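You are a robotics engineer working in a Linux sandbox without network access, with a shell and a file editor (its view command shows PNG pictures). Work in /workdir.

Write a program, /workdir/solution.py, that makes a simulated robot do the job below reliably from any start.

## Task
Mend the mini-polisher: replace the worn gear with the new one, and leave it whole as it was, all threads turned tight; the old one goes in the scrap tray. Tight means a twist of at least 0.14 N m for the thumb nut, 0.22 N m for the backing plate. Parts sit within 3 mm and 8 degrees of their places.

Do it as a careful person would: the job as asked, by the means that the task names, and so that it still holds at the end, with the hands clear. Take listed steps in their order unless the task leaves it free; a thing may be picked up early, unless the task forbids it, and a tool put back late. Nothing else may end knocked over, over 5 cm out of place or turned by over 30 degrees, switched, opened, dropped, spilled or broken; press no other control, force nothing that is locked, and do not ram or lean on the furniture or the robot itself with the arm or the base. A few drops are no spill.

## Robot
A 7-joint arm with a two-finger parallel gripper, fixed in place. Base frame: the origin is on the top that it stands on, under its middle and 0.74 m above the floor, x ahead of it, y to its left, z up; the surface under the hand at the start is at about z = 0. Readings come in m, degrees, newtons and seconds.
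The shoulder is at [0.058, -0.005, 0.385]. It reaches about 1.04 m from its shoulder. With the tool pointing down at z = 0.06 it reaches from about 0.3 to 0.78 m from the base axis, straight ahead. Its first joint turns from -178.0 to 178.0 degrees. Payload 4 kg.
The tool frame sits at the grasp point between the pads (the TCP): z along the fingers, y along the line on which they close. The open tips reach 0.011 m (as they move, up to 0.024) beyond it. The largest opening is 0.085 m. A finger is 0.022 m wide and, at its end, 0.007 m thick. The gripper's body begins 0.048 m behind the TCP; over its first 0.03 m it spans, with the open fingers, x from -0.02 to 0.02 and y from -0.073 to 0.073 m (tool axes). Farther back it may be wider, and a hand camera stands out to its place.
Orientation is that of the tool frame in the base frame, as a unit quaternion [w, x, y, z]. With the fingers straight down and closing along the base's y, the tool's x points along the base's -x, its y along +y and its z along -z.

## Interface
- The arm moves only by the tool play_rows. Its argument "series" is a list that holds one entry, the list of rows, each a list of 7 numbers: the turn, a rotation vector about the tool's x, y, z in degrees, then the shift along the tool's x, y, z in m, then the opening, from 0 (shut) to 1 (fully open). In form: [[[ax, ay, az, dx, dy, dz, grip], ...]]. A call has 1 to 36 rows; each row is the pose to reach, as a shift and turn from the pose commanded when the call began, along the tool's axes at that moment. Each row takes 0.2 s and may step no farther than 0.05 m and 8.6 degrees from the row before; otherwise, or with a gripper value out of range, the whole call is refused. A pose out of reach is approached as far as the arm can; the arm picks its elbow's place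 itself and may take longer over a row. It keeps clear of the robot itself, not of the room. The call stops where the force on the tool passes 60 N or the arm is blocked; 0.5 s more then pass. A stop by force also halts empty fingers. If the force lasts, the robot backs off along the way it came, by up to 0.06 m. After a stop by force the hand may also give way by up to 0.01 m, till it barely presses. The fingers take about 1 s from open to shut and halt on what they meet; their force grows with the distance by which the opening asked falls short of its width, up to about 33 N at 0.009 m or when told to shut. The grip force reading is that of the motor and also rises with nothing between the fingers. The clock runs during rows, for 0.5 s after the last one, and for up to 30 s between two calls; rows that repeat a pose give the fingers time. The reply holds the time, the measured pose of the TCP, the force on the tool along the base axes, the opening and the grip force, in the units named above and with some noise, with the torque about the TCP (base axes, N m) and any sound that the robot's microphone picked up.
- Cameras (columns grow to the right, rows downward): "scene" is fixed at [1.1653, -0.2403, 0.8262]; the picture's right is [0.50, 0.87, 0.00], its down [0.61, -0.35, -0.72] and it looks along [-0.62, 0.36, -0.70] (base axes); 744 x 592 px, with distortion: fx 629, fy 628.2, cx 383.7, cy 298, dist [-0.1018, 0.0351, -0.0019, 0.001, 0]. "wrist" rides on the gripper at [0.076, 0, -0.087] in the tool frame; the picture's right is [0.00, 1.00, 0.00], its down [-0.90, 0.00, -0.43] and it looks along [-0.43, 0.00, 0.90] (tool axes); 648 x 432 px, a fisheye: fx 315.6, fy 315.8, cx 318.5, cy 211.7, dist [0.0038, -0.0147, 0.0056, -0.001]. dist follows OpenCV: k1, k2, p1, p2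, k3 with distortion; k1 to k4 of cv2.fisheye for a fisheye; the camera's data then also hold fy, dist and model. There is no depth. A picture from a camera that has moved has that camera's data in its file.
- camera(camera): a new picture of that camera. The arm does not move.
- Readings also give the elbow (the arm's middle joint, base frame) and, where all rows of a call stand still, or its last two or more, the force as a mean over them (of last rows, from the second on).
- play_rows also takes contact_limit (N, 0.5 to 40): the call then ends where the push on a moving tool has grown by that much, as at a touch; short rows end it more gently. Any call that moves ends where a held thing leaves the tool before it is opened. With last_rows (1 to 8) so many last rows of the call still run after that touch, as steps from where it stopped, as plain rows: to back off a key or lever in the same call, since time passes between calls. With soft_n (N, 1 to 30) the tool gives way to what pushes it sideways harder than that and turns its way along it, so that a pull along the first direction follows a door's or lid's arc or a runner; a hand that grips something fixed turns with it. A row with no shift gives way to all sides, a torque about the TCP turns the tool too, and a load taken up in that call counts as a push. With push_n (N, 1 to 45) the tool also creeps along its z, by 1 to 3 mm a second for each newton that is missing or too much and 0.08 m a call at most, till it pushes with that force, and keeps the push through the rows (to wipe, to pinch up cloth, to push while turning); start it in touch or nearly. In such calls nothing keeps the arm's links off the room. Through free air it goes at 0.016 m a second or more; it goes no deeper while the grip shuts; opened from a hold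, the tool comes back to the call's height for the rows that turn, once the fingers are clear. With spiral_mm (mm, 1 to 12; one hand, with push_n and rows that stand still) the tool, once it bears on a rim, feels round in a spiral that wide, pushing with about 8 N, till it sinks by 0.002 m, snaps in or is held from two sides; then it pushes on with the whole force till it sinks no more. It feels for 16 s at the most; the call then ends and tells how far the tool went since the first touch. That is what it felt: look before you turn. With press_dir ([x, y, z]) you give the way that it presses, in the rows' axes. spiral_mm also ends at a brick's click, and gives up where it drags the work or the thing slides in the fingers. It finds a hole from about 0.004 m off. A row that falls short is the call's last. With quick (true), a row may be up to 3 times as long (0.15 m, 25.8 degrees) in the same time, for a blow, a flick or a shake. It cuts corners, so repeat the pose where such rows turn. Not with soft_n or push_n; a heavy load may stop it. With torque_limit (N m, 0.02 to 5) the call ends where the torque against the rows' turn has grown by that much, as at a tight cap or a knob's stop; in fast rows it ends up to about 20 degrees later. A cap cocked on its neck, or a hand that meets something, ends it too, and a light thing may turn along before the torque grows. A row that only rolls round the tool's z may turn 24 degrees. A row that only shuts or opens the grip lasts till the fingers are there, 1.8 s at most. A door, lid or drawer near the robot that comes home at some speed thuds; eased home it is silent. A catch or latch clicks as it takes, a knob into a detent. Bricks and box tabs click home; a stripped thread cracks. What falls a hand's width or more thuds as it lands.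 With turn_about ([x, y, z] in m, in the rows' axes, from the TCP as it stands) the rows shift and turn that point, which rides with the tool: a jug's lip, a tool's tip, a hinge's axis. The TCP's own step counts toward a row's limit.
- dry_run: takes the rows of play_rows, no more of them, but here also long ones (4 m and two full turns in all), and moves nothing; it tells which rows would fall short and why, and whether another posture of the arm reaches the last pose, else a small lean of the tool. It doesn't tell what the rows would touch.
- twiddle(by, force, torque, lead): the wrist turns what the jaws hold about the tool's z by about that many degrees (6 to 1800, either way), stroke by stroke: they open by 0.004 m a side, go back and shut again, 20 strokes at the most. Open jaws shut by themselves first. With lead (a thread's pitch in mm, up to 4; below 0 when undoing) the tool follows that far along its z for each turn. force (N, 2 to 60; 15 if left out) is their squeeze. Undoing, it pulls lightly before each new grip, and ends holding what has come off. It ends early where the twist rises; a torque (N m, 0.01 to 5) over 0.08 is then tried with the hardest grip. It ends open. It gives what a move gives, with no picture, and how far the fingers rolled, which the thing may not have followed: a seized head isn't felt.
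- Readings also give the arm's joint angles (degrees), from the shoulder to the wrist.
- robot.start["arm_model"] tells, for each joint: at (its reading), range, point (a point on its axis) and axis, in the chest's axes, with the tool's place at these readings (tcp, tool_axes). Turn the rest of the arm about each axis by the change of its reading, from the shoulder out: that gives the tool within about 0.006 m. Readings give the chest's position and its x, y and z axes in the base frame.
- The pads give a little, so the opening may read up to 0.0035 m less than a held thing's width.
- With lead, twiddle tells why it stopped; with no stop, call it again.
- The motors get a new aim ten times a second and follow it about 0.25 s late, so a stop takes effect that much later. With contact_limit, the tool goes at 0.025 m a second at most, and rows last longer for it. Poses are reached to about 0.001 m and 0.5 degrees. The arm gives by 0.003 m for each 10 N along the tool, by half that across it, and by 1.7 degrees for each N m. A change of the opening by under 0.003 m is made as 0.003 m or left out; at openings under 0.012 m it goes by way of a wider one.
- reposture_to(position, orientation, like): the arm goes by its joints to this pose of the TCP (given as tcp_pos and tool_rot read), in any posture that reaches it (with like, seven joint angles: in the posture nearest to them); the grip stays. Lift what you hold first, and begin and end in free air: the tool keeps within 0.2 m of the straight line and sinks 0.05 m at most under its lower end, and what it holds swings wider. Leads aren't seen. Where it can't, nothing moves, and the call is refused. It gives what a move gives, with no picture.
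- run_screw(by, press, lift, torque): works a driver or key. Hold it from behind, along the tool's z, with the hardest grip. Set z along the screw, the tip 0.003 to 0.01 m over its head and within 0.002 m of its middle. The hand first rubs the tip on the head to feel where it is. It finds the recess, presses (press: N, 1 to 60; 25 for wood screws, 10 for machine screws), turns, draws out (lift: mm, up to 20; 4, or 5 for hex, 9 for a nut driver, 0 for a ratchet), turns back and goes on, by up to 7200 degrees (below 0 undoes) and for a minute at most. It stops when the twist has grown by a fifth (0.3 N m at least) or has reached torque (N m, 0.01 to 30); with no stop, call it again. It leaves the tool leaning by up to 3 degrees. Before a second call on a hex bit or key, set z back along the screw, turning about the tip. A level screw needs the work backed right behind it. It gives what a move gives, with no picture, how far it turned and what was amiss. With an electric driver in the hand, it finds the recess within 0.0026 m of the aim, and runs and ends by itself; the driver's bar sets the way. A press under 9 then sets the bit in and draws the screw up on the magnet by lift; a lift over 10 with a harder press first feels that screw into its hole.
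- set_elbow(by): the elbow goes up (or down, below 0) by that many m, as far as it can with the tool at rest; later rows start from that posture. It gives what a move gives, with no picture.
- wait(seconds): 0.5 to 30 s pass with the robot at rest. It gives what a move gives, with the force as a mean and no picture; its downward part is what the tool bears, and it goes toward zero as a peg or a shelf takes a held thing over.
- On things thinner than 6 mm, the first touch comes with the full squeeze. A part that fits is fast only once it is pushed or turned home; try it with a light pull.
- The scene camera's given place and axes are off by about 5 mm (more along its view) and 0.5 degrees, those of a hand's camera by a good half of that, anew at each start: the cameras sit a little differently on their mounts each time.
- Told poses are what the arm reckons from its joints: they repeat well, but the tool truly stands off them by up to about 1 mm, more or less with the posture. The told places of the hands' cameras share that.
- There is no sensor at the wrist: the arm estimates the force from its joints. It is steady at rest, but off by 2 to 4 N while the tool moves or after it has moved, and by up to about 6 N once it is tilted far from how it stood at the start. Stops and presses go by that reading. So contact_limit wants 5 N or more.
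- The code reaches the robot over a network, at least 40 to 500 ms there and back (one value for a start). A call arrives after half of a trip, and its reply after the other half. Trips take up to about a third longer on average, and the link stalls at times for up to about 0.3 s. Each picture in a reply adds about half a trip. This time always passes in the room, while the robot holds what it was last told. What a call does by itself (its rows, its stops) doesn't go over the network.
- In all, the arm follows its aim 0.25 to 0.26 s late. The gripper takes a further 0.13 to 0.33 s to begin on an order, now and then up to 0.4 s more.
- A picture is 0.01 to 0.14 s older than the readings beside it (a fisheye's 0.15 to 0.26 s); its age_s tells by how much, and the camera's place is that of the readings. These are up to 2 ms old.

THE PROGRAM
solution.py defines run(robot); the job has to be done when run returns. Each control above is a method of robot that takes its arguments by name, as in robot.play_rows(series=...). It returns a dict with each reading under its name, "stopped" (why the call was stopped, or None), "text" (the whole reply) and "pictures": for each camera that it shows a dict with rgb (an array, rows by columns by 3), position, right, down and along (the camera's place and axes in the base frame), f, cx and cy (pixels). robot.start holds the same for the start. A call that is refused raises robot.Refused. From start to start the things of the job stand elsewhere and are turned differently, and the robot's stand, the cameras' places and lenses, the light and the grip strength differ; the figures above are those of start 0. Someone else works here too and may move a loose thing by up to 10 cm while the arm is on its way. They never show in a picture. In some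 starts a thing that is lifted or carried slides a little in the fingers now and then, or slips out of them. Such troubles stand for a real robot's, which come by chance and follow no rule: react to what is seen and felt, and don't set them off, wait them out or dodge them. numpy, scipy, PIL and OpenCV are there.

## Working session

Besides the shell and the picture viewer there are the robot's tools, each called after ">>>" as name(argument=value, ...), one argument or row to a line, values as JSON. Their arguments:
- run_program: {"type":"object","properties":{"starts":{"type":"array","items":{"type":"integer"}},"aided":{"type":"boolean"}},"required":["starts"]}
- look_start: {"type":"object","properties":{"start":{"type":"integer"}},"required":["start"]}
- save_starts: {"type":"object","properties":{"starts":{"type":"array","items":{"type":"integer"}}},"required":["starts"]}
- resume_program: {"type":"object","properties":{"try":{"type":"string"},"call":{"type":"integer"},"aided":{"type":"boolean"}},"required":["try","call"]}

Start 0 reads:
clock: 0.0
tcp_pos: [0.4392, 0.1353, 0.3834]
tool_rot: [0.0, -0.001, 1.0, 0.001]
force: [-0.1, 0.0, 0.3]
wrist_torque: [0.01, -0.03, 0.02]
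grip_width: 0.0853
grip_force: 0.1
joint angles: [-22.4, 25.0, -61.0, 92.7, 22.4, 75.6, 138.2]
elbow: [0.2171, -0.0741, 0.7679]
chest position: [-0.0, -0.0, 0.3849]
chest axes: [[1.0, 0.0004, 0.0], [-0.0004, 1.0, 0.0], [0.0, 0.0, 1.0]]
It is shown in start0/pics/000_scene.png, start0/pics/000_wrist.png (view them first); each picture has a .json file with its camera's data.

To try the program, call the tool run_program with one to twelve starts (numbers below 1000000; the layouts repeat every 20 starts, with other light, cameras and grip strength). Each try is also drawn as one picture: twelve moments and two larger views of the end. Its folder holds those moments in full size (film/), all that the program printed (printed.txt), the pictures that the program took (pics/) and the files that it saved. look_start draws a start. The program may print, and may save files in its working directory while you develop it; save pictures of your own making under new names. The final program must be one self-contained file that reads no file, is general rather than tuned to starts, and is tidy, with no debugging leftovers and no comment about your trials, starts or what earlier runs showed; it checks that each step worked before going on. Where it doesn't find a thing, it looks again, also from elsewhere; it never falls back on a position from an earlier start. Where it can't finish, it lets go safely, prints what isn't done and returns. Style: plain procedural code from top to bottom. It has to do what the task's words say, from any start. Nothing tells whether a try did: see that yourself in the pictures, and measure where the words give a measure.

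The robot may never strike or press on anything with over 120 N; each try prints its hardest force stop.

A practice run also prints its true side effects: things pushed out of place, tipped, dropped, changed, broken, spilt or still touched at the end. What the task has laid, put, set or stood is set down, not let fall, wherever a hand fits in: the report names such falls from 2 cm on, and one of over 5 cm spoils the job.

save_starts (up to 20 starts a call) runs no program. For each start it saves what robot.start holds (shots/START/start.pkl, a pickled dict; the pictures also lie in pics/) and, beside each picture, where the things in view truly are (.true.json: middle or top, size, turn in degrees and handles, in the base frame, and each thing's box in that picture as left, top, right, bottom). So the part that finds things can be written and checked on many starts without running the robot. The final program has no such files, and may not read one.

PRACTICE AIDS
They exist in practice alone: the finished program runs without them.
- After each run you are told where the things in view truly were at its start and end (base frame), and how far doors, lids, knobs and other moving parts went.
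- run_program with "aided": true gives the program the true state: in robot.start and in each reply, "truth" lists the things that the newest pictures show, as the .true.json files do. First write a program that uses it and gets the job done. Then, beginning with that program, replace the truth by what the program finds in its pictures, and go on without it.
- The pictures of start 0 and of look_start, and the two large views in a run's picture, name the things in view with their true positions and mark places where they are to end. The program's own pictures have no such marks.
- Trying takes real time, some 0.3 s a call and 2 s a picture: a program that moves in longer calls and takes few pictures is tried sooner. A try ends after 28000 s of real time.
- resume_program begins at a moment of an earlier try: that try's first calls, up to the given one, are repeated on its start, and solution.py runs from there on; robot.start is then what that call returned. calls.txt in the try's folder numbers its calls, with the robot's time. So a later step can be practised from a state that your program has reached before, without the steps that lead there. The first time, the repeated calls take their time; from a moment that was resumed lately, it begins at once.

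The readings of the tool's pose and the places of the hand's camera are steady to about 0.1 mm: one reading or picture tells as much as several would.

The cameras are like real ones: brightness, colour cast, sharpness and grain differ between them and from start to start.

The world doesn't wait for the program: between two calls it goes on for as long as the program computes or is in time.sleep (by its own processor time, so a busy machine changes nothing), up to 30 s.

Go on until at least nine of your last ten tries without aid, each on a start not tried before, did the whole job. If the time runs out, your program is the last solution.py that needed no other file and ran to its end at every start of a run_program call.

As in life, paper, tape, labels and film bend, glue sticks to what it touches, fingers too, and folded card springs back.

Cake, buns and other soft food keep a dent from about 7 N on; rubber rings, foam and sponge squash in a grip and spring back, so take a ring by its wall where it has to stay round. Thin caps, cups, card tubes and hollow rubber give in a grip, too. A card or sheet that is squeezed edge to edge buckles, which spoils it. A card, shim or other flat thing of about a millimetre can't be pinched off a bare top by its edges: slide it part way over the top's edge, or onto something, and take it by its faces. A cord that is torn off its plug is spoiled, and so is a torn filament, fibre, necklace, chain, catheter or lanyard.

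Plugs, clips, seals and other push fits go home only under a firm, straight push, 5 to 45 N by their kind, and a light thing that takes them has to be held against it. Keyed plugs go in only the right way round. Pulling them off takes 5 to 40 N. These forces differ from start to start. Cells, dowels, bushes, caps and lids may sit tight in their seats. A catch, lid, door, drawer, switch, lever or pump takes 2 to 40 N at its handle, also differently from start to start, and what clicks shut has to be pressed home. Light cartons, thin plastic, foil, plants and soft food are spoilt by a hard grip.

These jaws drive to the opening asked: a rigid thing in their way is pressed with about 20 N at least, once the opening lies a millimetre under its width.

```bash
cd /workdir; ls -laR . | head -50; cat start0/pics/*.json; nproc; free -g; python3 -V
```

```text
.:
total 16
drwxr-xr-x  4 agent agent 4096 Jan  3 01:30 .
drwxr-xr-x 22 root  root  4096 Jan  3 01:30 ..
drwxr-xr-x  2 agent agent 4096 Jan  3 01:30 pics
drwxr-xr-x  3 agent agent 4096 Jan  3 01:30 start0

./pics:
total 8
drwxr-xr-x 2 agent agent 4096 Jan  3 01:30 .
drwxr-xr-x 4 agent agent 4096 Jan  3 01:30 ..

./start0:
total 12
drwxr-xr-x 3 agent agent 4096 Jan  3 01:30 .
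drwxr-xr-x 4 agent agent 4096 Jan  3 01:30 ..
drwxr-xr-x 2 agent agent 4096 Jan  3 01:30 pics

./start0/pics:
total 1012
drwxr-xr-x 2 agent agent   4096 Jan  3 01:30 .
drwxr-xr-x 3 agent agent   4096 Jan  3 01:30 ..
-rw-r--r-- 1 agent agent    276 Jan  1  1970 000_scene.json
-rw-r--r-- 1 agent agent 594132 Jan  1  1970 000_scene.png
-rw-r--r-- 1 agent agent    269 Jan  1  1970 000_wrist.json
-rw-r--r-- 1 agent agent 420121 Jan  1  1970 000_wrist.png
{"position": [1.1653, -0.2403, 0.8262], "right": [0.4991, 0.8665, 0.0], "down": [0.6052, -0.3486, -0.7157], "along": [-0.6202, 0.3572, -0.6984], "f": 629.0, "cx": 383.7, "cy": 298.0, "fy": 628.2, "dist": [-0.1018, 0.0351, -0.0019, 0.001, 0], "model": "radial", "age_s": 0.084}{"position": [0.363, 0.1349, 0.4701], "right": [-0.0028, 1.0, 0.0036], "down": [0.9029, 0.001, 0.4299], "along": [0.4299, 0.0045, -0.9029], "f": 315.6, "cx": 318.5, "cy": 211.7, "fy": 315.8, "dist": [0.0038, -0.0147, 0.0056, -0.001], "model": "fisheye", "age_s": 0.169}2
               total        used        free      shared  buff/cache   available
Mem:               3           0           3           0           0           3
Swap:              0           0           0
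Python 3.13.15
```

View /workdir/start0/pics/000_scene.png

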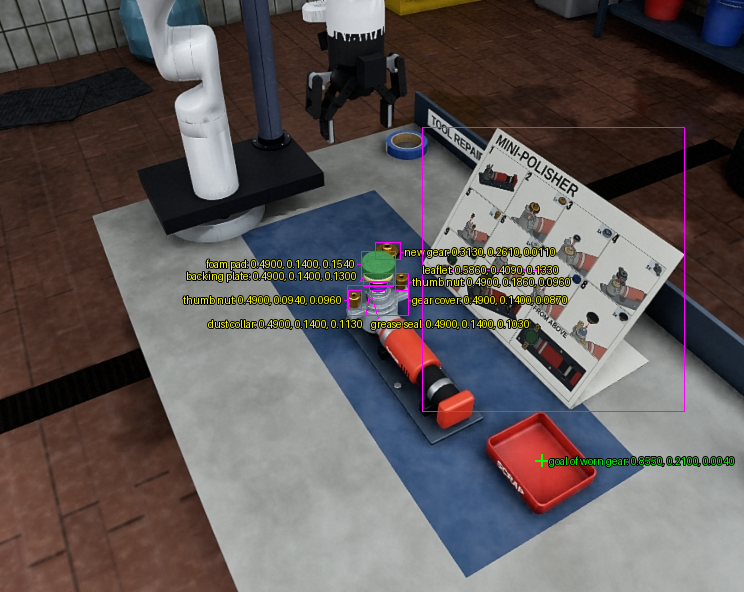

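View /workdir/start0/pics/000_wrist.png

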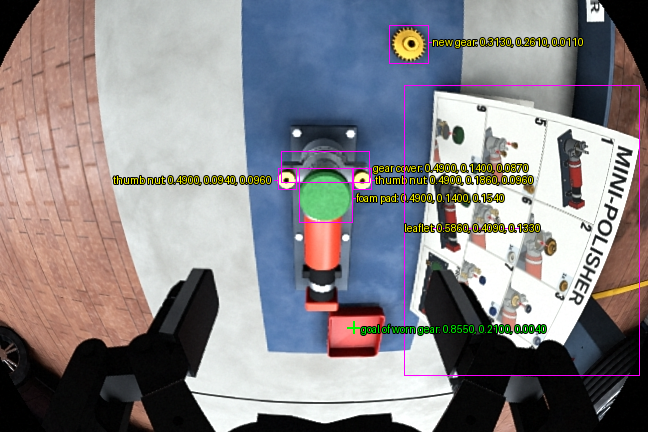

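>>> save_starts(
  starts=[0,1,2,3,4,5,6,7,8,9,10,11,12,13,14,15,16,17,18,19],
)

```text
shots/0: start.pkl, pics/000_scene.true.json, pics/000_wrist.true.json
shots/1: start.pkl, pics/000_scene.true.json, pics/000_wrist.true.json
shots/2: start.pkl, pics/000_scene.true.json, pics/000_wrist.true.json
shots/3: start.pkl, pics/000_scene.true.json, pics/000_wrist.true.json
shots/4: start.pkl, pics/000_scene.true.json, pics/000_wrist.true.json
shots/5: start.pkl, pics/000_scene.true.json, pics/000_wrist.true.json
shots/6: start.pkl, pics/000_scene.true.json, pics/000_wrist.true.json
shots/7: start.pkl, pics/000_scene.true.json, pics/000_wrist.true.json
shots/8: start.pkl, pics/000_scene.true.json, pics/000_wrist.true.json
shots/9: start.pkl, pics/000_scene.true.json, pics/000_wrist.true.json
shots/10: start.pkl, pics/000_scene.true.json, pics/000_wrist.true.json
shots/11: start.pkl, pics/000_scene.true.json, pics/000_wrist.true.json
shots/12: start.pkl, pics/000_scene.true.json, pics/000_wrist.true.json
shots/13: start.pkl, pics/000_scene.true.json, pics/000_wrist.true.json
shots/14: start.pkl, pics/000_scene.true.json, pics/000_wrist.true.json
shots/15: start.pkl, pics/000_scene.true.json, pics/000_wrist.true.json
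shots/16: start.pkl, pics/000_scene.true.json, pics/000_wrist.true.json
shots/17: start.pkl, pics/000_scene.true.json, pics/000_wrist.true.json
shots/18: start.pkl, pics/000_scene.true.json, pics/000_wrist.true.json
shots/19: start.pkl, pics/000_scene.true.json, pics/000_wrist.true.json
```

```bash
cd /workdir; ls -R shots/0; cat shots/0/pics/*.true.json; python3 -c "
import pickle
d=pickle.load(open('shots/0/start.pkl','rb'))
for k,v in d.items():
    if k=='pictures':
        for c,p in v.items():
            print(c,{a:(b if a!='rgb' else b.shape) for a,b in p.items()})
    else: print(k,repr(v))
"; pip list 2>/dev/null
```

```text
shots/0:
pics
start.pkl

shots/0/pics:
000_scene.json
000_scene.png
000_scene.true.json
000_wrist.json
000_wrist.png
000_wrist.true.json
{"time_s": 0.0, "things": [{"name": "new gear", "centre": [0.313, 0.261, 0.011], "size": [0.051, 0.051, 0.022], "yaw": 82.0, "tilt": 0, "foot_top_z": [0.0, 0.022], "box": [375, 242, 400, 259]}, {"name": "gear cover", "centre": [0.49, 0.14, 0.087], "size": [0.058, 0.113, 0.024], "yaw": 0.0, "tilt": 0, "foot_top_z": [0.075, 0.099], "box": [347, 285, 408, 315]}, {"name": "grease seal", "centre": [0.49, 0.14, 0.103], "size": [0.027, 0.027, 0.008], "yaw": 0.0, "tilt": 0, "foot_top_z": [0.099, 0.107], "box": [371, 290, 385, 295]}, {"name": "dust collar", "centre": [0.49, 0.14, 0.113], "size": [0.032, 0.032, 0.012], "yaw": 0.0, "tilt": 0, "foot_top_z": [0.107, 0.119], "box": [369, 282, 387, 293]}, {"name": "foam pad", "centre": [0.49, 0.14, 0.154], "size": [0.056, 0.056, 0.022], "yaw": 0.0, "tilt": 0, "foot_top_z": [0.143, 0.165], "box": [361, 251, 395, 281]}, {"name": "thumb nut", "centre": [0.49, 0.094, 0.096], "size": [0.022, 0.022, 0.026], "yaw": 0.0, "tilt": 0, "foot_top_z": [0.083, 0.109], "box": [348, 290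, 361, 309]}, {"name": "thumb nut", "centre": [0.49, 0.186, 0.096], "size": [0.022, 0.022, 0.026], "yaw": 0.0, "tilt": 0, "foot_top_z": [0.083, 0.109], "box": [395, 273, 408, 290]}, {"name": "backing plate", "centre": [0.49, 0.14, 0.13], "size": [0.05, 0.05, 0.023], "yaw": 0.0, "tilt": 0, "foot_top_z": [0.119, 0.142], "box": [363, 273, 393, 286]}, {"name": "scrap tray", "top": [0.855, 0.21, 0.004], "size": [0.124, 0.104], "yaw": 0.0}, {"name": "leaflet", "centre": [0.586, 0.409, 0.133], "size": [0.42, 0.193, 0.265], "yaw": 2.0, "tilt": 0, "foot_top_z": [0.0, 0.265], "box": [422, 127, 684, 411]}]}{"time_s": 0.0, "things": [{"name": "new gear", "centre": [0.313, 0.261, 0.011], "size": [0.051, 0.051, 0.022], "yaw": 82.0, "tilt": 0, "foot_top_z": [0.0, 0.022], "box": [389, 25, 428, 63]}, {"name": "gear cover", "centre": [0.49, 0.14, 0.087], "size": [0.058, 0.113, 0.024], "yaw": 0.0, "tilt": 0, "foot_top_z": [0.075, 0.099], "box": [281, 151, 369, 182]}, {"name": "grease seal", "centre": [0.49, 0.14, 0.103], "size": [0.027, 0.027, 0.008], "yaw": 0.0, "tilt": 0, "foot_top_z": [0.099, 0.107]}, {"name": "dust collar", "centre": [0.49, 0.14, 0.113], "size": [0.032, 0.032, 0.012], "yaw": 0.0, "tilt": 0, "foot_top_z": [0.107, 0.119]}, {"name": "foam pad", "centre": [0.49, 0.14, 0.154], "size": [0.056, 0.056, 0.022], "yaw": 0.0, "tilt": 0, "foot_top_z": [0.143, 0.165], "box": [299, 168, 352, 222]}, {"name": "thumb nut", "centre": [0.49, 0.094, 0.096], "size": [0.022, 0.022, 0.026], "yaw": 0.0, "tilt": 0, "foot_top_z": [0.083, 0.109], "box": [278, 168, 296, 189]}, {"name": "thumb nut", "centre": [0.49, 0.186, 0.096], "size": [0.022, 0.022, 0.026], "yaw": 0.0, "tilt": 0, "foot_top_z": [0.083, 0.109], "box": [353, 168, 371, 189]}, {"name": "backing plate", "centre": [0.49, 0.14, 0.13],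 "size": [0.05, 0.05, 0.023], "yaw": 0.0, "tilt": 0, "foot_top_z": [0.119, 0.142]}, {"name": "scrap tray", "top": [0.855, 0.21, 0.004], "size": [0.124, 0.104], "yaw": 0.0}, {"name": "leaflet", "centre": [0.586, 0.409, 0.133], "size": [0.42, 0.193, 0.265], "yaw": 2.0, "tilt": 0, "foot_top_z": [0.0, 0.265], "box": [404, 85, 639, 375]}]}stopped None
text 'clock: 0.0\ntcp_pos: [0.4392, 0.1353, 0.3834]\ntool_rot: [0.0, -0.001, 1.0, 0.001]\nforce: [-0.1, 0.0, 0.3]\nwrist_torque: [0.01, -0.03, 0.02]\ngrip_width: 0.0853\ngrip_force: 0.1\njoint angles: [-22.4, 25.0, -61.0, 92.7, 22.4, 75.6, 138.2]\nelbow: [0.2171, -0.0741, 0.7679]\nchest position: [-0.0, -0.0, 0.3849]\nchest axes: [[1.0, 0.0004, 0.0], [-0.0004, 1.0, 0.0], [0.0, 0.0, 1.0]]'
clock 0.0
tcp_pos [0.4392, 0.1353, 0.3834]
tool_rot [0.0, -0.001, 1.0, 0.001]
force [-0.1, 0.0, 0.3]
wrist_torque [0.01, -0.03, 0.02]
grip_width 0.0853
grip_force 0.1
joint angles [-22.4, 25.0, -61.0, 92.7, 22.4, 75.6, 138.2]
elbow [0.2171, -0.0741, 0.7679]
chest position [-0.0, -0.0, 0.3849]
chest axes [[1.0, 0.0004, 0.0], [-0.0004, 1.0, 0.0], [0.0, 0.0, 1.0]]
scene {'position': array([ 1.1653, -0.2403,  0.8262]), 'right': array([0.4991, 0.8665, 0.    ]), 'down': array([ 0.6052, -0.3486, -0.7157]), 'along': array([-0.6202,  0.3572, -0.6984]), 'f': 629.0, 'cx': 383.7, 'cy': 298.0, 'fy': 628.2, 'dist': array([-0.1018,  0.0351, -0.0019,  0.001 ,  0.    ]), 'model': 'radial', 'age_s': 0.084, 'rgb': (592, 744, 3)}
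wrist {'position': array([0.363 , 0.1349, 0.4701]), 'right': array([-0.0028,  1.    ,  0.0036]), 'down': array([0.9029, 0.001 , 0.4299]), 'along': array([ 0.4299,  0.0045, -0.9029]), 'f': 315.6, 'cx': 318.5, 'cy': 211.7, 'fy': 315.8, 'dist': array([ 0.0038, -0.0147,  0.0056, -0.001 ]), 'model': 'fisheye', 'age_s': 0.169, 'rgb': (432, 648, 3)}
arm_model {'at': [-22.4, 25.03, -60.96, 92.72, 22.39, 75.61, 138.15], 'range': [[-175.0, 175.0], [-126.0, 126.0], [-175.0, 175.0], [2.0, 145.0], [-175.0, 175.0], [-117.0, 117.0], [-175.0, 175.0]], 'point': [[0.06, 0.0, -0.1283], [0.058, -0.005, 0.0], [0.1378, -0.0448, 0.1907], [0.2166, -0.0739, 0.3836], [0.3633, 0.0659, 0.3343], [0.4395, 0.1346, 0.308], [0.4393, 0.1349, 0.1406]], 'axis': [[0.0, 0.0, 1.0], [0.3811, 0.9246, 0.0], [-0.3911, 0.1612, -0.9061], [-0.5474, 0.7507, 0.3699], [-0.7205, -0.6476, 0.2481], [-0.6683, 0.7439, 0.0009], [0.0003, -0.0009, 1.0]], 'slides': [False, False, False, False, False, False, False], 'tcp': [0.4393, 0.135, -0.0015], 'tool_axes': [[-1.0, -0.0016, 0.0003], [-0.0016, 1.0, 0.0009], [-0.0003, 0.0009, -1.0]]}
```

```bash
cd /workdir; python3 -c "
import pickle,json
for s in range(20):
    d=pickle.load(open(f'shots/{s}/start.pkl','rb'))
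    print('==',s,d['tcp_pos'],d['tool_rot'],d['joint angles'], d['scene']['position'] if 'scene' in d else d['pictures']['scene']['position'], d['chest position'])
    seen={}
    for c in ('scene','wrist'):
      for t in json.load(open(f'shots/{s}/pics/000_{c}.true.json'))['things']:
        key=(t['name'],tuple(t.get('centre',t.get('top'))))
        seen.setdefault(key,[t,[]])[1].append(c[0]+('b' if 'box' in t else ''))
    for k,(t,c) in seen.items():
        print('   ',k,t['size'],t['yaw'],t.get('foot_top_z'),c)
" > truth_list.txt; head -150 truth_list.txt; python3 -c "
from PIL import Image
for c,(w,h) in (('scene',(744,592)),('wrist',(648,432))):
  for b in range(0,20,6):
    im=Image.new('RGB',(w*3,h*2))
    for i in range(6):
        if b+i<20: im.paste(Image.open(f'shots/{b+i}/pics/000_{c}.png'),((i%3)*w,(i//3)*h))
    im.save(f'pics/m_{c}_{b}.png')
"; python3 -c "import numpy,scipy,cv2,PIL;print(numpy.__version__,scipy.__version__,cv2.__version__,PIL.__version__)"; python3 -c "import matplotlib"; which gcc g++
```

```text
== 0 [0.4392, 0.1353, 0.3834] [0.0, -0.001, 1.0, 0.001] [-22.4, 25.0, -61.0, 92.7, 22.4, 75.6, 138.2] [ 1.1653 -0.2403  0.8262] [-0.0, -0.0, 0.3849]
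    ('new gear', (0.313, 0.261, 0.011)) [0.051, 0.051, 0.022] 82.0 [0.0, 0.022] ['sb', 'wb']
    ('gear cover', (0.49, 0.14, 0.087)) [0.058, 0.113, 0.024] 0.0 [0.075, 0.099] ['sb', 'wb']
    ('grease seal', (0.49, 0.14, 0.103)) [0.027, 0.027, 0.008] 0.0 [0.099, 0.107] ['sb', 'w']
    ('dust collar', (0.49, 0.14, 0.113)) [0.032, 0.032, 0.012] 0.0 [0.107, 0.119] ['sb', 'w']
    ('foam pad', (0.49, 0.14, 0.154)) [0.056, 0.056, 0.022] 0.0 [0.143, 0.165] ['sb', 'wb']
    ('thumb nut', (0.49, 0.094, 0.096)) [0.022, 0.022, 0.026] 0.0 [0.083, 0.109] ['sb', 'wb']
    ('thumb nut', (0.49, 0.186, 0.096)) [0.022, 0.022, 0.026] 0.0 [0.083, 0.109] ['sb', 'wb']
    ('backing plate', (0.49, 0.14, 0.13)) [0.05, 0.05, 0.023] 0.0 [0.119, 0.142] ['sb', 'w']
    ('scrap tray', (0.855, 0.21, 0.004)) [0.124, 0.104] 0.0 None ['s', 'w']
    ('leaflet', (0.586, 0.409, 0.133)) [0.42, 0.193, 0.265] 2.0 [0.0, 0.265] ['sb', 'wb']
== 1 [0.5227, 0.167, 0.4017] [0.0, 0.0, 1.0, 0.0] [-4.6, 31.6, -43.1, 72.9, 21.1, 83.3, 143.5] [1.0635 0.0583 0.8706] [-0.0, 0.0002, 0.3848]
    ('new gear', (0.584, 0.441, 0.011)) [0.051, 0.051, 0.022] -116.0 [0.0, 0.022] ['sb', 'wb']
    ('gear cover', (0.39, 0.24, 0.087)) [0.058, 0.113, 0.024] 0.0 [0.075, 0.099] ['sb', 'wb']
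    ('grease seal', (0.39, 0.24, 0.103)) [0.027, 0.027, 0.008] 0.0 [0.099, 0.107] ['sb', 'w']
    ('dust collar', (0.39, 0.24, 0.113)) [0.032, 0.032, 0.012] 0.0 [0.107, 0.119] ['sb', 'w']
    ('foam pad', (0.39, 0.24, 0.154)) [0.056, 0.056, 0.022] 0.0 [0.143, 0.165] ['sb', 'wb']
    ('thumb nut', (0.39, 0.194, 0.096)) [0.022, 0.022, 0.026] 0.0 [0.083, 0.109] ['sb', 'wb']
    ('thumb nut', (0.39, 0.286, 0.096)) [0.022, 0.022, 0.026] 0.0 [0.083, 0.109] ['sb', 'wb']
    ('backing plate', (0.39, 0.24, 0.13)) [0.05, 0.05, 0.023] 0.0 [0.119, 0.142] ['sb', 'w']
    ('scrap tray', (0.755, 0.31, 0.004)) [0.124, 0.104] 0.0 None ['s', 'w']
== 2 [0.4569, 0.2946, 0.4001] [0.0, -0.001, 1.0, 0.0] [29.8, 26.5, -10.9, 73.6, 4.9, 80.3, 139.6] [ 1.5135 -0.1198  0.8325] [0.0002, -0.0, 0.385]
    ('new gear', (0.361, 0.396, 0.011)) [0.051, 0.051, 0.022] -33.0 [0.0, 0.022] ['sb', 'wb']
    ('gear cover', (0.39, 0.29, 0.087)) [0.058, 0.113, 0.024] 0.0 [0.075, 0.099] ['sb', 'wb']
    ('grease seal', (0.39, 0.29, 0.103)) [0.027, 0.027, 0.008] 0.0 [0.099, 0.107] ['sb', 'w']
    ('dust collar', (0.39, 0.29, 0.113)) [0.032, 0.032, 0.012] 0.0 [0.107, 0.119] ['sb', 'w']
    ('foam pad', (0.39, 0.29, 0.154)) [0.056, 0.056, 0.022] 0.0 [0.143, 0.165] ['sb', 'wb']
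    ('thumb nut', (0.39, 0.244, 0.096)) [0.022, 0.022, 0.026] 0.0 [0.083, 0.109] ['sb', 'wb']
    ('thumb nut', (0.39, 0.336, 0.096)) [0.022, 0.022, 0.026] 0.0 [0.083, 0.109] ['sb', 'wb']
    ('backing plate', (0.39, 0.29, 0.13)) [0.05, 0.05, 0.023] 0.0 [0.119, 0.142] ['sb', 'w']
    ('scrap tray', (0.755, 0.36, 0.004)) [0.124, 0.104] 0.0 None ['s', 'w']
    ('leaflet', (0.374, 0.561, 0.133)) [0.42, 0.193, 0.265] 4.0 [0.0, 0.265] ['sb', 'wb']
== 3 [0.2537, 0.3832, 0.4386] [0.0, 0.0, 1.0, 0.0] [59.9, 16.4, -4.3, 81.1, 1.2, 82.6, 115.9] [ 1.233  -0.2412  0.8677] [-0.0001, 0.0, 0.3849]
    ('new gear', (0.309, -0.028, 0.011)) [0.051, 0.051, 0.022] -80.0 [0.0, 0.022] ['sb', 'wb']
    ('gear cover', (0.49, 0.19, 0.087)) [0.058, 0.113, 0.024] 0.0 [0.075, 0.099] ['sb', 'wb']
    ('grease seal', (0.49, 0.19, 0.103)) [0.027, 0.027, 0.008] 0.0 [0.099, 0.107] ['sb', 'w']
    ('dust collar', (0.49, 0.19, 0.113)) [0.032, 0.032, 0.012] 0.0 [0.107, 0.119] ['sb', 'w']
    ('foam pad', (0.49, 0.19, 0.154)) [0.056, 0.056, 0.022] 0.0 [0.143, 0.165] ['sb', 'w']
    ('thumb nut', (0.49, 0.144, 0.096)) [0.022, 0.022, 0.026] 0.0 [0.083, 0.109] ['sb', 'w']
    ('thumb nut', (0.49, 0.236, 0.096)) [0.022, 0.022, 0.026] 0.0 [0.083, 0.109] ['sb', 'wb']
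    ('backing plate', (0.49, 0.19, 0.13)) [0.05, 0.05, 0.023] 0.0 [0.119, 0.142] ['sb', 'w']
    ('scrap tray', (0.855, 0.26, 0.004)) [0.124, 0.104] 0.0 None ['s', 'w']
    ('leaflet', (0.487, 0.485, 0.133)) [0.42, 0.193, 0.265] 3.0 [0.0, 0.265] ['sb', 'wb']
== 4 [0.4931, 0.0913, 0.376] [0.0, 0.0, 1.0, 0.001] [-20.4, 27.6, -49.7, 86.5, 21.3, 75.8, 148.7] [ 1.0206 -0.3768  0.9273] [0.0, 0.0, 0.3847]
    ('new gear', (0.389, -0.019, 0.011)) [0.051, 0.051, 0.022] -38.0 [0.0, 0.022] ['sb', 'wb']
    ('gear cover', (0.49, 0.09, 0.087)) [0.058, 0.113, 0.024] 0.0 [0.075, 0.099] ['sb', 'wb']
    ('grease seal', (0.49, 0.09, 0.103)) [0.027, 0.027, 0.008] 0.0 [0.099, 0.107] ['sb', 'w']
    ('dust collar', (0.49, 0.09, 0.113)) [0.032, 0.032, 0.012] 0.0 [0.107, 0.119] ['sb', 'w']
    ('foam pad', (0.49, 0.09, 0.154)) [0.056, 0.056, 0.022] 0.0 [0.143, 0.165] ['sb', 'wb']
    ('thumb nut', (0.49, 0.044, 0.096)) [0.022, 0.022, 0.026] 0.0 [0.083, 0.109] ['sb', 'wb']
    ('thumb nut', (0.49, 0.136, 0.096)) [0.022, 0.022, 0.026] 0.0 [0.083, 0.109] ['sb', 'wb']
    ('backing plate', (0.49, 0.09, 0.13)) [0.05, 0.05, 0.023] 0.0 [0.119, 0.142] ['sb', 'w']
    ('scrap tray', (0.855, 0.16, 0.004)) [0.124, 0.104] 0.0 None ['s', 'w']
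    ('leaflet', (0.493, 0.351, 0.133)) [0.42, 0.193, 0.265] 0.0 [0.0, 0.265] ['sb', 'wb']
== 5 [0.4506, -0.2622, 0.4034] [0.002, -0.001, 1.0, 0.0] [-16.1, 23.5, 27.7, 79.3, -11.0, 79.7, -136.1] [-0.3347 -1.2271  0.6777] [-0.0002, -0.0001, 0.3847]
    ('new gear', (0.076, -0.263, 0.011)) [0.051, 0.051, 0.022] -5.0 [0.0, 0.022] ['sb', 'wb']
    ('gear cover', (0.19, -0.49, 0.087)) [0.058, 0.113, 0.024] -90.0 [0.075, 0.099] ['sb', 'wb']
    ('grease seal', (0.19, -0.49, 0.103)) [0.027, 0.027, 0.008] -90.0 [0.099, 0.107] ['sb', 'wb']
    ('dust collar', (0.19, -0.49, 0.113)) [0.032, 0.032, 0.012] -90.0 [0.107, 0.119] ['sb', 'wb']
    ('foam pad', (0.19, -0.49, 0.154)) [0.056, 0.056, 0.022] -90.0 [0.143, 0.165] ['sb', 'wb']
    ('thumb nut', (0.144, -0.49, 0.096)) [0.022, 0.022, 0.026] -90.0 [0.083, 0.109] ['sb', 'wb']
    ('thumb nut', (0.236, -0.49, 0.096)) [0.022, 0.022, 0.026] -90.0 [0.083, 0.109] ['sb', 'wb']
    ('backing plate', (0.19, -0.49, 0.13)) [0.05, 0.05, 0.023] -90.0 [0.119, 0.142] ['sb', 'wb']
    ('scrap tray', (0.26, -0.855, 0.004)) [0.124, 0.104] -90.0 None ['s', 'w']
    ('leaflet', (0.454, -0.415, 0.133)) [0.42, 0.193, 0.265] -96.0 [0.0, 0.265] ['sb', 'wb']
== 6 [0.2835, -0.3619, 0.3779] [0.0, 0.0, 1.0, 0.0] [-56.0, 17.5, 3.3, 90.8, -1.0, 71.8, -120.5] [-0.6171 -1.299   0.8671] [-0.0, 0.0, 0.3849]
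    ('new gear', (0.138, -0.244, 0.011)) [0.051, 0.051, 0.022] -85.0 [0.0, 0.022] ['sb', 'wb']
    ('gear cover', (0.14, -0.44, 0.087)) [0.058, 0.113, 0.024] -90.0 [0.075, 0.099] ['sb', 'wb']
    ('grease seal', (0.14, -0.44, 0.103)) [0.027, 0.027, 0.008] -90.0 [0.099, 0.107] ['sb', 'w']
    ('dust collar', (0.14, -0.44, 0.113)) [0.032, 0.032, 0.012] -90.0 [0.107, 0.119] ['sb', 'w']
    ('foam pad', (0.14, -0.44, 0.154)) [0.056, 0.056, 0.022] -90.0 [0.143, 0.165] ['sb', 'wb']
    ('thumb nut', (0.094, -0.44, 0.096)) [0.022, 0.022, 0.026] -90.0 [0.083, 0.109] ['sb', 'wb']
    ('thumb nut', (0.186, -0.44, 0.096)) [0.022, 0.022, 0.026] -90.0 [0.083, 0.109] ['sb', 'wb']
    ('backing plate', (0.14, -0.44, 0.13)) [0.05, 0.05, 0.023] -90.0 [0.119, 0.142] ['sb', 'w']
    ('scrap tray', (0.21, -0.805, 0.004)) [0.124, 0.104] -90.0 None ['s', 'w']
    ('leaflet', (0.387, -0.469, 0.133)) [0.42, 0.193, 0.265] -93.0 [0.0, 0.265] ['sb', 'wb']
== 7 [0.3937, 0.2376, 0.4498] [0.0, 0.0, 1.0, 0.0] [15.3, 15.3, -27.0, 82.3, 6.9, 83.9, 137.8] [ 1.2336 -0.1496  0.6514] [-0.0001, 0.0001, 0.385]
    ('new gear', (0.398, 0.061, 0.011)) [0.051, 0.051, 0.022] 160.0 [0.0, 0.022] ['sb', 'wb']
    ('gear cover', (0.39, 0.19, 0.087)) [0.058, 0.113, 0.024] 0.0 [0.075, 0.099] ['sb', 'wb']
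    ('grease seal', (0.39, 0.19, 0.103)) [0.027, 0.027, 0.008] 0.0 [0.099, 0.107] ['sb', 'w']
    ('dust collar', (0.39, 0.19, 0.113)) [0.032, 0.032, 0.012] 0.0 [0.107, 0.119] ['sb', 'w']
    ('foam pad', (0.39, 0.19, 0.154)) [0.056, 0.056, 0.022] 0.0 [0.143, 0.165] ['sb', 'wb']
    ('thumb nut', (0.39, 0.144, 0.096)) [0.022, 0.022, 0.026] 0.0 [0.083, 0.109] ['sb', 'wb']
    ('thumb nut', (0.39, 0.236, 0.096)) [0.022, 0.022, 0.026] 0.0 [0.083, 0.109] ['sb', 'wb']
    ('backing plate', (0.39, 0.19, 0.13)) [0.05, 0.05, 0.023] 0.0 [0.119, 0.142] ['sb', 'w']
    ('scrap tray', (0.755, 0.26, 0.004)) [0.124, 0.104] 0.0 None ['s', 'w']
    ('leaflet', (0.444, 0.437, 0.133)) [0.42, 0.193, 0.265] 20.0 [0.0, 0.265] ['sb', 'wb']
== 8 [0.5256, 0.1382, 0.4076] [0.001, -0.001, 1.0, 0.0] [-13.4, 34.0, -54.7, 73.4, 27.2, 85.8, 141.8] [ 1.1383 -0.1065  0.6829] [-0.0001, -0.0, 0.385]
    ('new gear', (0.313, 0.447, 0.011)) [0.051, 0.051, 0.022] 143.0 [0.0, 0.022] ['sb', 'wb']
    ('gear cover', (0.34, 0.29, 0.087)) [0.058, 0.113, 0.024] 0.0 [0.075, 0.099] ['sb', 'wb']
    ('grease seal', (0.34, 0.29, 0.103)) [0.027, 0.027, 0.008] 0.0 [0.099, 0.107] ['sb', 'w']
    ('dust collar', (0.34, 0.29, 0.113)) [0.032, 0.032, 0.012] 0.0 [0.107, 0.119] ['sb', 'wb']
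    ('foam pad', (0.34, 0.29, 0.154)) [0.056, 0.056, 0.022] 0.0 [0.143, 0.165] ['sb', 'wb']
    ('thumb nut', (0.34, 0.244, 0.096)) [0.022, 0.022, 0.026] 0.0 [0.083, 0.109] ['sb', 'wb']
    ('thumb nut', (0.34, 0.336, 0.096)) [0.022, 0.022, 0.026] 0.0 [0.083, 0.109] ['sb', 'wb']
    ('backing plate', (0.34, 0.29, 0.13)) [0.05, 0.05, 0.023] 0.0 [0.119, 0.142] ['sb', 'wb']
    ('scrap tray', (0.705, 0.36, 0.004)) [0.124, 0.104] 0.0 None ['s', 'w']
== 9 [0.2111, 0.4078, 0.3567] [0.001, -0.001, 1.0, 0.001] [65.4, 19.9, -5.6, 91.6, 2.1, 68.5, 108.6] [ 1.1157 -0.2384  0.6436] [-0.0002, -0.0, 0.3849]
    ('new gear', (0.176, 0.254, 0.011)) [0.051, 0.051, 0.022] 81.0 [0.0, 0.022] ['sb', 'wb']
    ('gear cover', (0.39, 0.19, 0.087)) [0.058, 0.113, 0.024] 0.0 [0.075, 0.099] ['sb', 'wb']
    ('grease seal', (0.39, 0.19, 0.103)) [0.027, 0.027, 0.008] 0.0 [0.099, 0.107] ['sb', 'w']
    ('dust collar', (0.39, 0.19, 0.113)) [0.032, 0.032, 0.012] 0.0 [0.107, 0.119] ['sb', 'wb']
    ('foam pad', (0.39, 0.19, 0.154)) [0.056, 0.056, 0.022] 0.0 [0.143, 0.165] ['sb', 'wb']
    ('thumb nut', (0.39, 0.144, 0.096)) [0.022, 0.022, 0.026] 0.0 [0.083, 0.109] ['sb', 'wb']
    ('thumb nut', (0.39, 0.236, 0.096)) [0.022, 0.022, 0.026] 0.0 [0.083, 0.109] ['sb', 'w']
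    ('backing plate', (0.39, 0.19, 0.13)) [0.05, 0.05, 0.023] 0.0 [0.119, 0.142] ['sb', 'wb']
    ('scrap tray', (0.755, 0.26, 0.004)) [0.124, 0.104] 0.0 None ['s', 'w']
    ('leaflet', (0.496, 0.522, 0.133)) [0.42, 0.193, 0.265] -7.0 [0.0, 0.265] ['sb', 'wb']
== 10 [0.4493, 0.0977, 0.4163] [0.0, 0.0, 1.0, 0.0] [-29.9, 24.6, -65.1, 88.3, 22.5, 81.5, 143.4] [ 1.3212 -0.2162  1.0618] [0.0, -0.0001, 0.3847]
    ('new gear', (0.222, 0.203, 0.011)) [0.051, 0.051, 0.022] -88.0 [0.0, 0.022] ['sb', 'wb']
    ('gear cover', (0.44, 0.19, 0.087)) [0.058, 0.113, 0.024] 0.0 [0.075, 0.099] ['sb', 'wb']
    ('grease seal', (0.44, 0.19, 0.103)) [0.027, 0.027, 0.008] 0.0 [0.099, 0.107] ['sb', 'w']
    ('dust collar', (0.44, 0.19, 0.113)) [0.032, 0.032, 0.012] 0.0 [0.107, 0.119] ['sb', 'w']
    ('foam pad', (0.44, 0.19, 0.154)) [0.056, 0.056, 0.022] 0.0 [0.143, 0.165] ['sb', 'wb']
    ('thumb nut', (0.44, 0.144, 0.096)) [0.022, 0.022, 0.026] 0.0 [0.083, 0.109] ['sb', 'wb']
    ('thumb nut', (0.44, 0.236, 0.096)) [0.022, 0.022, 0.026] 0.0 [0.083, 0.109] ['sb', 'wb']
    ('backing plate', (0.44, 0.19, 0.13)) [0.05, 0.05, 0.023] 0.0 [0.119, 0.142] ['sb', 'w']
    ('scrap tray', (0.805, 0.26, 0.004)) [0.124, 0.104] 0.0 None ['s', 'w']
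== 11 [0.4233, -0.0242, 0.4135] [-0.001, 0.002, 1.0, 0.003] [117.5, -42.8, 75.8, 97.8, 41.0, 93.6, 136.5] [ 1.1272 -0.1624  0.7179] [-0.0, 0.0, 0.3848]
    ('new gear', (0.24, 0.234, 0.011)) [0.051, 0.051, 0.022] 157.0 [0.0, 0.022] ['sb', 'wb']
    ('gear cover', (0.44, 0.29, 0.087)) [0.058, 0.113, 0.024] 0.0 [0.075, 0.099] ['sb', 'wb']
    ('grease seal', (0.44, 0.29, 0.103)) [0.027, 0.027, 0.008] 0.0 [0.099, 0.107] ['sb', 'w']
    ('dust collar', (0.44, 0.29, 0.113)) [0.032, 0.032, 0.012] 0.0 [0.107, 0.119] ['sb', 'wb']
    ('foam pad', (0.44, 0.29, 0.154)) [0.056, 0.056, 0.022] 0.0 [0.143, 0.165] ['sb', 'wb']
    ('thumb nut', (0.44, 0.244, 0.096)) [0.022, 0.022, 0.026] 0.0 [0.083, 0.109] ['sb', 'wb']
    ('thumb nut', (0.44, 0.336, 0.096)) [0.022, 0.022, 0.026] 0.0 [0.083, 0.109] ['sb', 'w']
    ('backing plate', (0.44, 0.29, 0.13)) [0.05, 0.05, 0.023] 0.0 [0.119, 0.142] ['sb', 'wb']
    ('scrap tray', (0.805, 0.36, 0.004)) [0.124, 0.104] 0.0 None ['s', 'w']
== 12 [0.2252, 0.4009, 0.4339] [0.0, 0.0, 1.0, 0.001] [64.9, 17.0, -3.6, 81.1, 1.0, 81.9, 111.6] [ 1.0179 -0.1146  0.8012] [0.0002, 0.0, 0.3849]
    ('new gear', (0.166, 0.214, 0.011)) [0.051, 0.051, 0.022] -168.0 [0.0, 0.022] ['sb', 'wb']
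    ('gear cover', (0.39, 0.29, 0.087)) [0.058, 0.113, 0.024] 0.0 [0.075, 0.099] ['sb', 'wb']
    ('grease seal', (0.39, 0.29, 0.103)) [0.027, 0.027, 0.008] 0.0 [0.099, 0.107] ['sb', 'w']
    ('dust collar', (0.39, 0.29, 0.113)) [0.032, 0.032, 0.012] 0.0 [0.107, 0.119] ['sb', 'wb']
    ('foam pad', (0.39, 0.29, 0.154)) [0.056, 0.056, 0.022] 0.0 [0.143, 0.165] ['sb', 'wb']
    ('thumb nut', (0.39, 0.244, 0.096)) [0.022, 0.022, 0.026] 0.0 [0.083, 0.109] ['sb', 'wb']
    ('thumb nut', (0.39, 0.336, 0.096)) [0.022, 0.022, 0.026] 0.0 [0.083, 0.109] ['sb', 'wb']
    ('backing plate', (0.39, 0.29, 0.13)) [0.05, 0.05, 0.023] 0.0 [0.119, 0.142] ['sb', 'w']
    ('scrap tray', (0.755, 0.36, 0.004)) [0.124, 0.104] 0.0 None ['s', 'w']
    ('leaflet', (0.395, 0.584, 0.133)) [0.42, 0.193, 0.265] 10.0 [0.0, 0.265] ['sb', 'wb']
== 13 [0.1577, 0.4294, 0.3831] [0.0, 0.0, 1.0, 0.0] [74.4, 19.4, -3.6, 87.1, 1.2, 73.5, 101.8] [ 0.9298 -0.3921  0.7034] [-0.0, 0.0002, 0.3848]
    ('new gear', (0.271, 0.323, 0.011)) [0.051, 0.051, 0.022] -87.0 [0.0, 0.022] ['sb', 'wb']
    ('gear cover', (0.39, 0.29, 0.087)) [0.058, 0.113, 0.024] 0.0 [0.075, 0.099] ['sb', 'wb']
    ('grease seal', (0.39, 0.29, 0.103)) [0.027, 0.027, 0.008] 0.0 [0.099, 0.107] ['sb', 'w']
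    ('dust collar', (0.39, 0.29, 0.113)) [0.032, 0.032, 0.012] 0.0 [0.107, 0.119] ['sb', 'wb']
    ('foam pad', (0.39, 0.29, 0.154)) [0.056, 0.056, 0.022] 0.0 [0.143, 0.165] ['sb', 'wb']
    ('thumb nut', (0.39, 0.244, 0.096)) [0.022, 0.022, 0.026] 0.0 [0.083, 0.109] ['sb', 'w']
    ('thumb nut', (0.39, 0.336, 0.096)) [0.022, 0.022, 0.026] 0.0 [0.083, 0.109] ['sb', 'wb']
    ('backing plate', (0.39, 0.29, 0.13)) [0.05, 0.05, 0.023] 0.0 [0.119, 0.142] ['sb', 'wb']
    ('scrap tray', (0.755, 0.36, 0.004)) [0.124, 0.104] 0.0 None ['s', 'w']
    ('leaflet', (0.274, 0.548, 0.133)) [0.42, 0.193, 0.265] -10.0 [0.0, 0.265] ['sb', 'wb']
2.3.5 1.16.1 4.12.0 12.3.0Traceback (most recent call last):
  File "<string>", line 1, in <module>
    import matplotlib
ModuleNotFoundError: No module named 'matplotlib'
which: no gcc in (/usr/local/sbin:/usr/local/bin:/usr/sbin:/usr/bin:/sbin:/bin)
which: no g++ in (/usr/local/sbin:/usr/local/bin:/usr/sbin:/usr/bin:/sbin:/bin)
```

View /workdir/pics/m_scene_0.png

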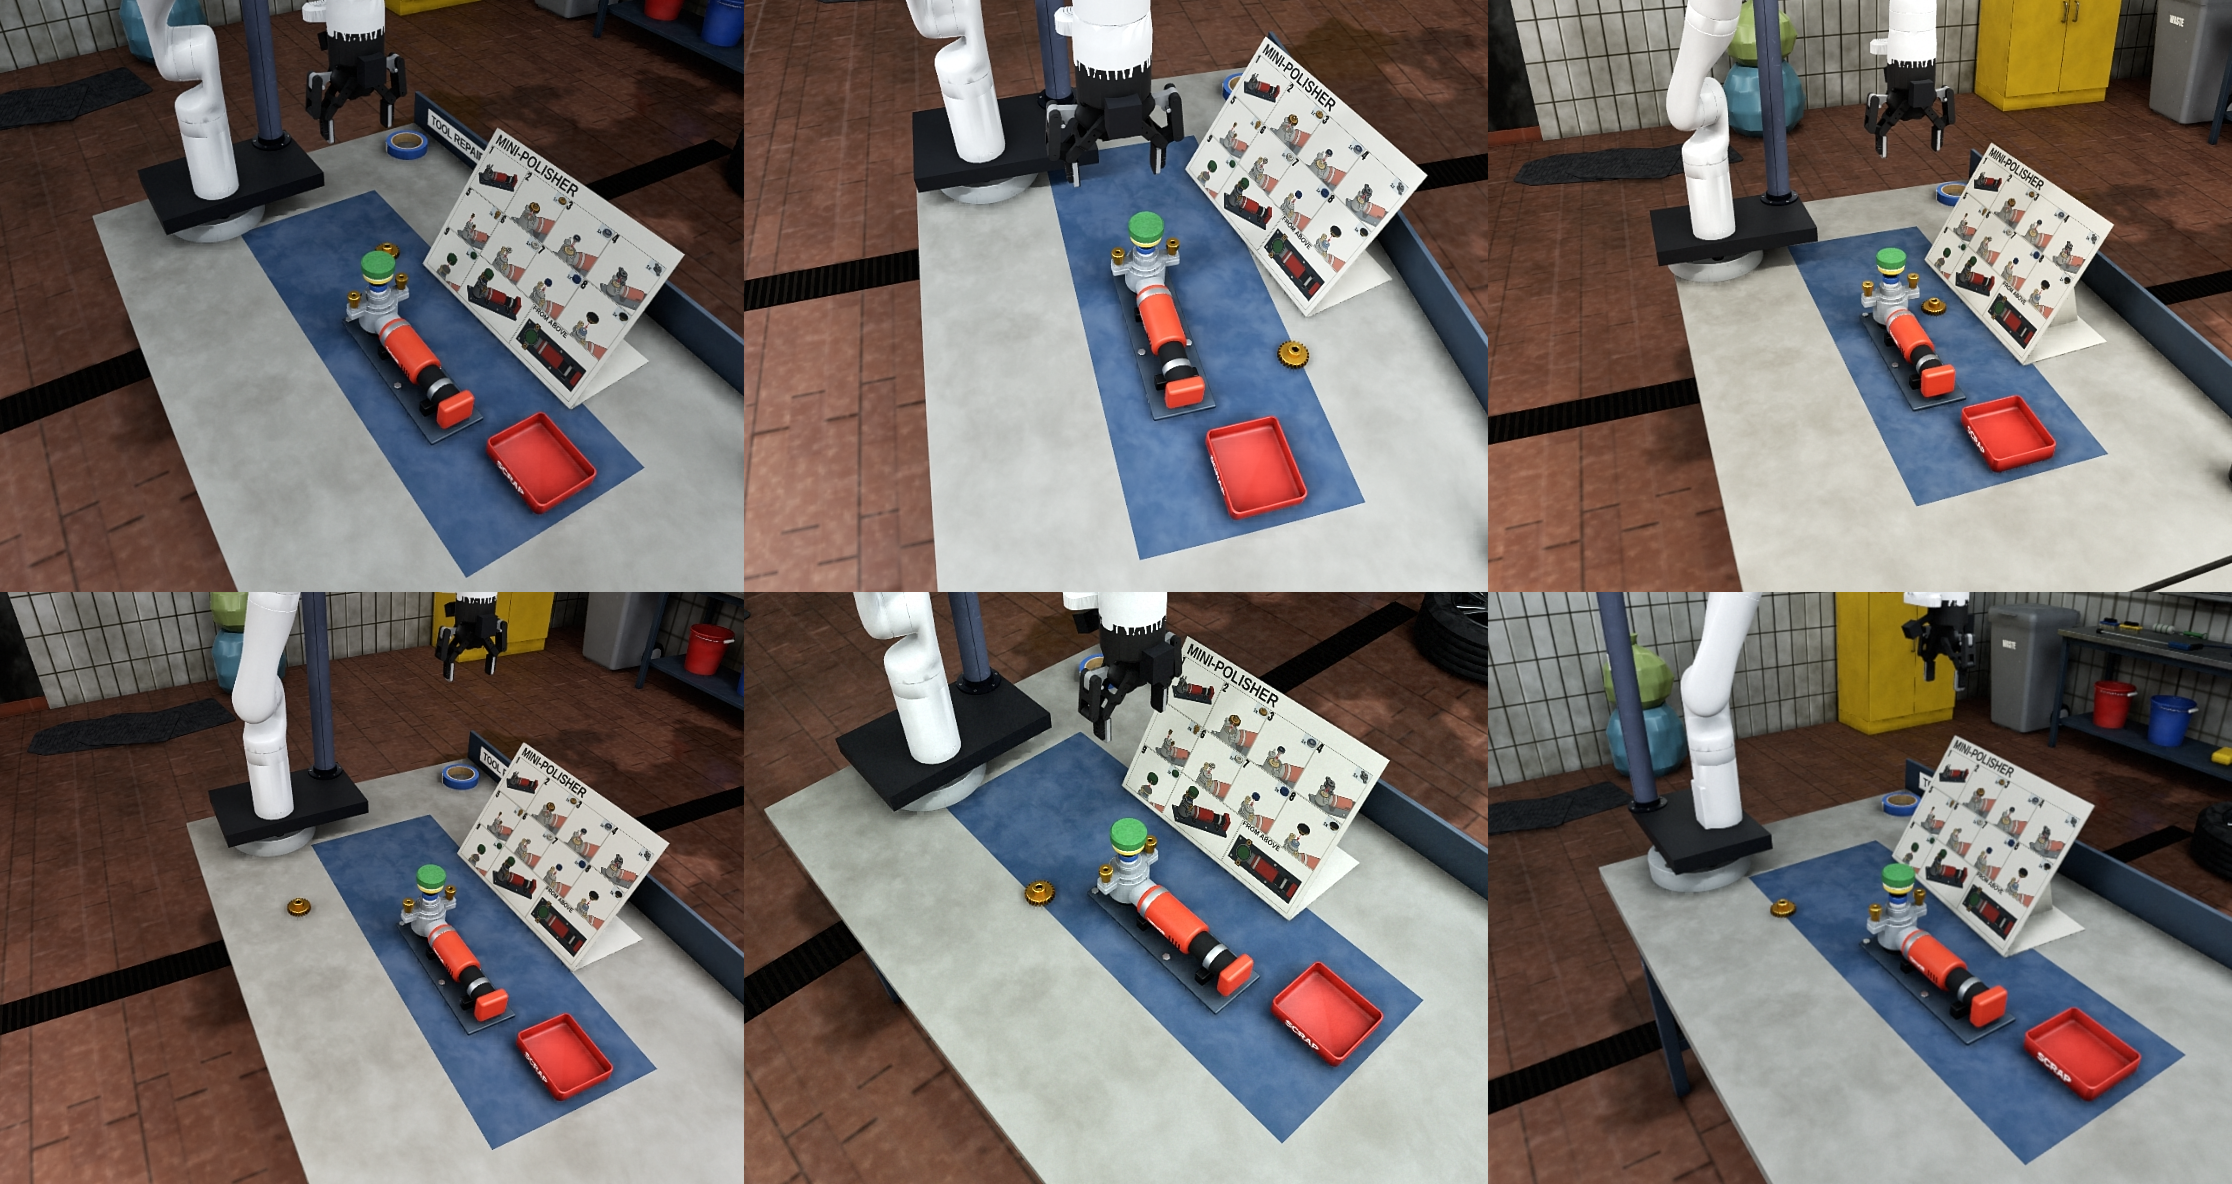

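```bash
cd /workdir; grep -E "==|new gear|gear cover|leaflet|scrap" truth_list.txt | sed -n '66,200p' | cut -c1-170; python3 -c "
from PIL import Image
im=Image.new('RGB',(372*5,296*3))
for i in range(14):
    im.paste(Image.open(f'shots/{6+i}/pics/000_scene.png').resize((372,296),Image.LANCZOS),((i%5)*372,(i//5)*296))
im.save('pics/m2.png')
"
```

```text
    ('leaflet', (0.274, 0.548, 0.133)) [0.42, 0.193, 0.265] -10.0 [0.0, 0.265] ['sb', 'wb']
== 14 [0.4481, 0.1022, 0.3844] [0.0, 0.0, 1.0, 0.0] [-28.3, 25.6, -63.0, 92.7, 23.4, 76.2, 141.8] [ 0.8656 -0.6831  0.7665] [-0.0, 0.0, 0.3849]
    ('new gear', (0.309, 0.096, 0.011)) [0.051, 0.051, 0.022] -69.0 [0.0, 0.022] ['sb', 'wb']
    ('gear cover', (0.445, -0.035, 0.087)) [0.058, 0.113, 0.024] -45.0 [0.075, 0.099] ['sb', 'wb']
    ('scrap tray', (0.753, -0.244, 0.004)) [0.124, 0.104] -45.0 None ['s', 'w']
    ('leaflet', (0.581, 0.15, 0.133)) [0.42, 0.193, 0.265] -29.0 [0.0, 0.265] ['sb', 'wb']
== 15 [0.4878, 0.1885, 0.4425] [0.0, 0.0, 1.0, 0.0] [0.7, 25.8, -38.1, 72.0, 15.6, 87.3, 143.3] [ 0.8441 -0.2685  0.9035] [0.0001, -0.0001, 0.3848]
    ('new gear', (0.228, 0.338, 0.011)) [0.051, 0.051, 0.022] -126.0 [0.0, 0.022] ['sb', 'wb']
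    ('gear cover', (0.49, 0.29, 0.087)) [0.058, 0.113, 0.024] 0.0 [0.075, 0.099] ['sb', 'wb']
    ('scrap tray', (0.855, 0.36, 0.004)) [0.124, 0.104] 0.0 None ['s', 'w']
== 16 [0.4724, -0.2584, 0.3569] [0.0, -0.001, 1.0, 0.0] [-16.7, 27.2, 24.6, 82.0, -11.5, 73.3, -137.8] [-0.0075 -0.4929  0.7934] [-0.0002, 0.0, 0.385]
    ('new gear', (0.197, 0.201, 0.011)) [0.051, 0.051, 0.022] -85.0 [0.0, 0.022] ['sb', 'wb']
    ('gear cover', (0.44, 0.09, 0.087)) [0.058, 0.113, 0.024] 0.0 [0.075, 0.099] ['sb', 'wb']
    ('scrap tray', (0.805, 0.16, 0.004)) [0.124, 0.104] 0.0 None ['s', 'w']
== 17 [0.1674, -0.4283, 0.3728] [0.0, 0.0, 1.0, 0.0] [-73.3, 19.8, 4.0, 88.5, -1.4, 71.8, -102.5] [ 0.7595 -0.9999  0.8165] [0.0001, 0.0001, 0.385]
    ('new gear', (0.267, -0.28, 0.011)) [0.051, 0.051, 0.022] -60.0 [0.0, 0.022] ['sb', 'wb']
    ('gear cover', (0.41, -0.212, 0.087)) [0.058, 0.113, 0.024] -45.0 [0.075, 0.099] ['sb', 'w']
    ('scrap tray', (0.718, -0.421, 0.004)) [0.124, 0.104] -45.0 None ['s', 'w']
== 18 [0.3099, 0.3597, 0.3959] [0.0, -0.001, 1.0, 0.0] [51.4, 18.7, -5.0, 85.8, 1.6, 75.6, 123.5] [ 0.0682 -0.4137  0.6638] [0.0002, 0.0001, 0.3848]
    ('new gear', (0.385, 0.25, 0.011)) [0.051, 0.051, 0.022] 41.0 [0.0, 0.022] ['sb', 'wb']
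    ('gear cover', (0.49, 0.24, 0.087)) [0.058, 0.113, 0.024] 0.0 [0.075, 0.099] ['sb', 'wb']
    ('scrap tray', (0.855, 0.31, 0.004)) [0.124, 0.104] 0.0 None ['s', 'w']
    ('leaflet', (0.376, 0.533, 0.133)) [0.42, 0.193, 0.265] 3.0 [0.0, 0.265] ['sb', 'wb']
== 19 [0.2724, 0.3705, 0.4214] [-0.001, 0.001, 1.0, -0.001] [57.3, 16.5, -3.6, 84.1, 1.0, 79.5, 118.9] [1.123  0.0606 0.8301] [-0.0001, -0.0, 0.3848]
    ('new gear', (0.284, 0.324, 0.011)) [0.051, 0.051, 0.022] -64.0 [0.0, 0.022] ['sb', 'wb']
    ('gear cover', (0.39, 0.24, 0.087)) [0.058, 0.113, 0.024] 0.0 [0.075, 0.099] ['sb', 'wb']
    ('scrap tray', (0.755, 0.31, 0.004)) [0.124, 0.104] 0.0 None ['s', 'w']
    ('leaflet', (0.281, 0.553, 0.133)) [0.42, 0.193, 0.265] 9.0 [0.0, 0.265] ['sb', 'wb']
```

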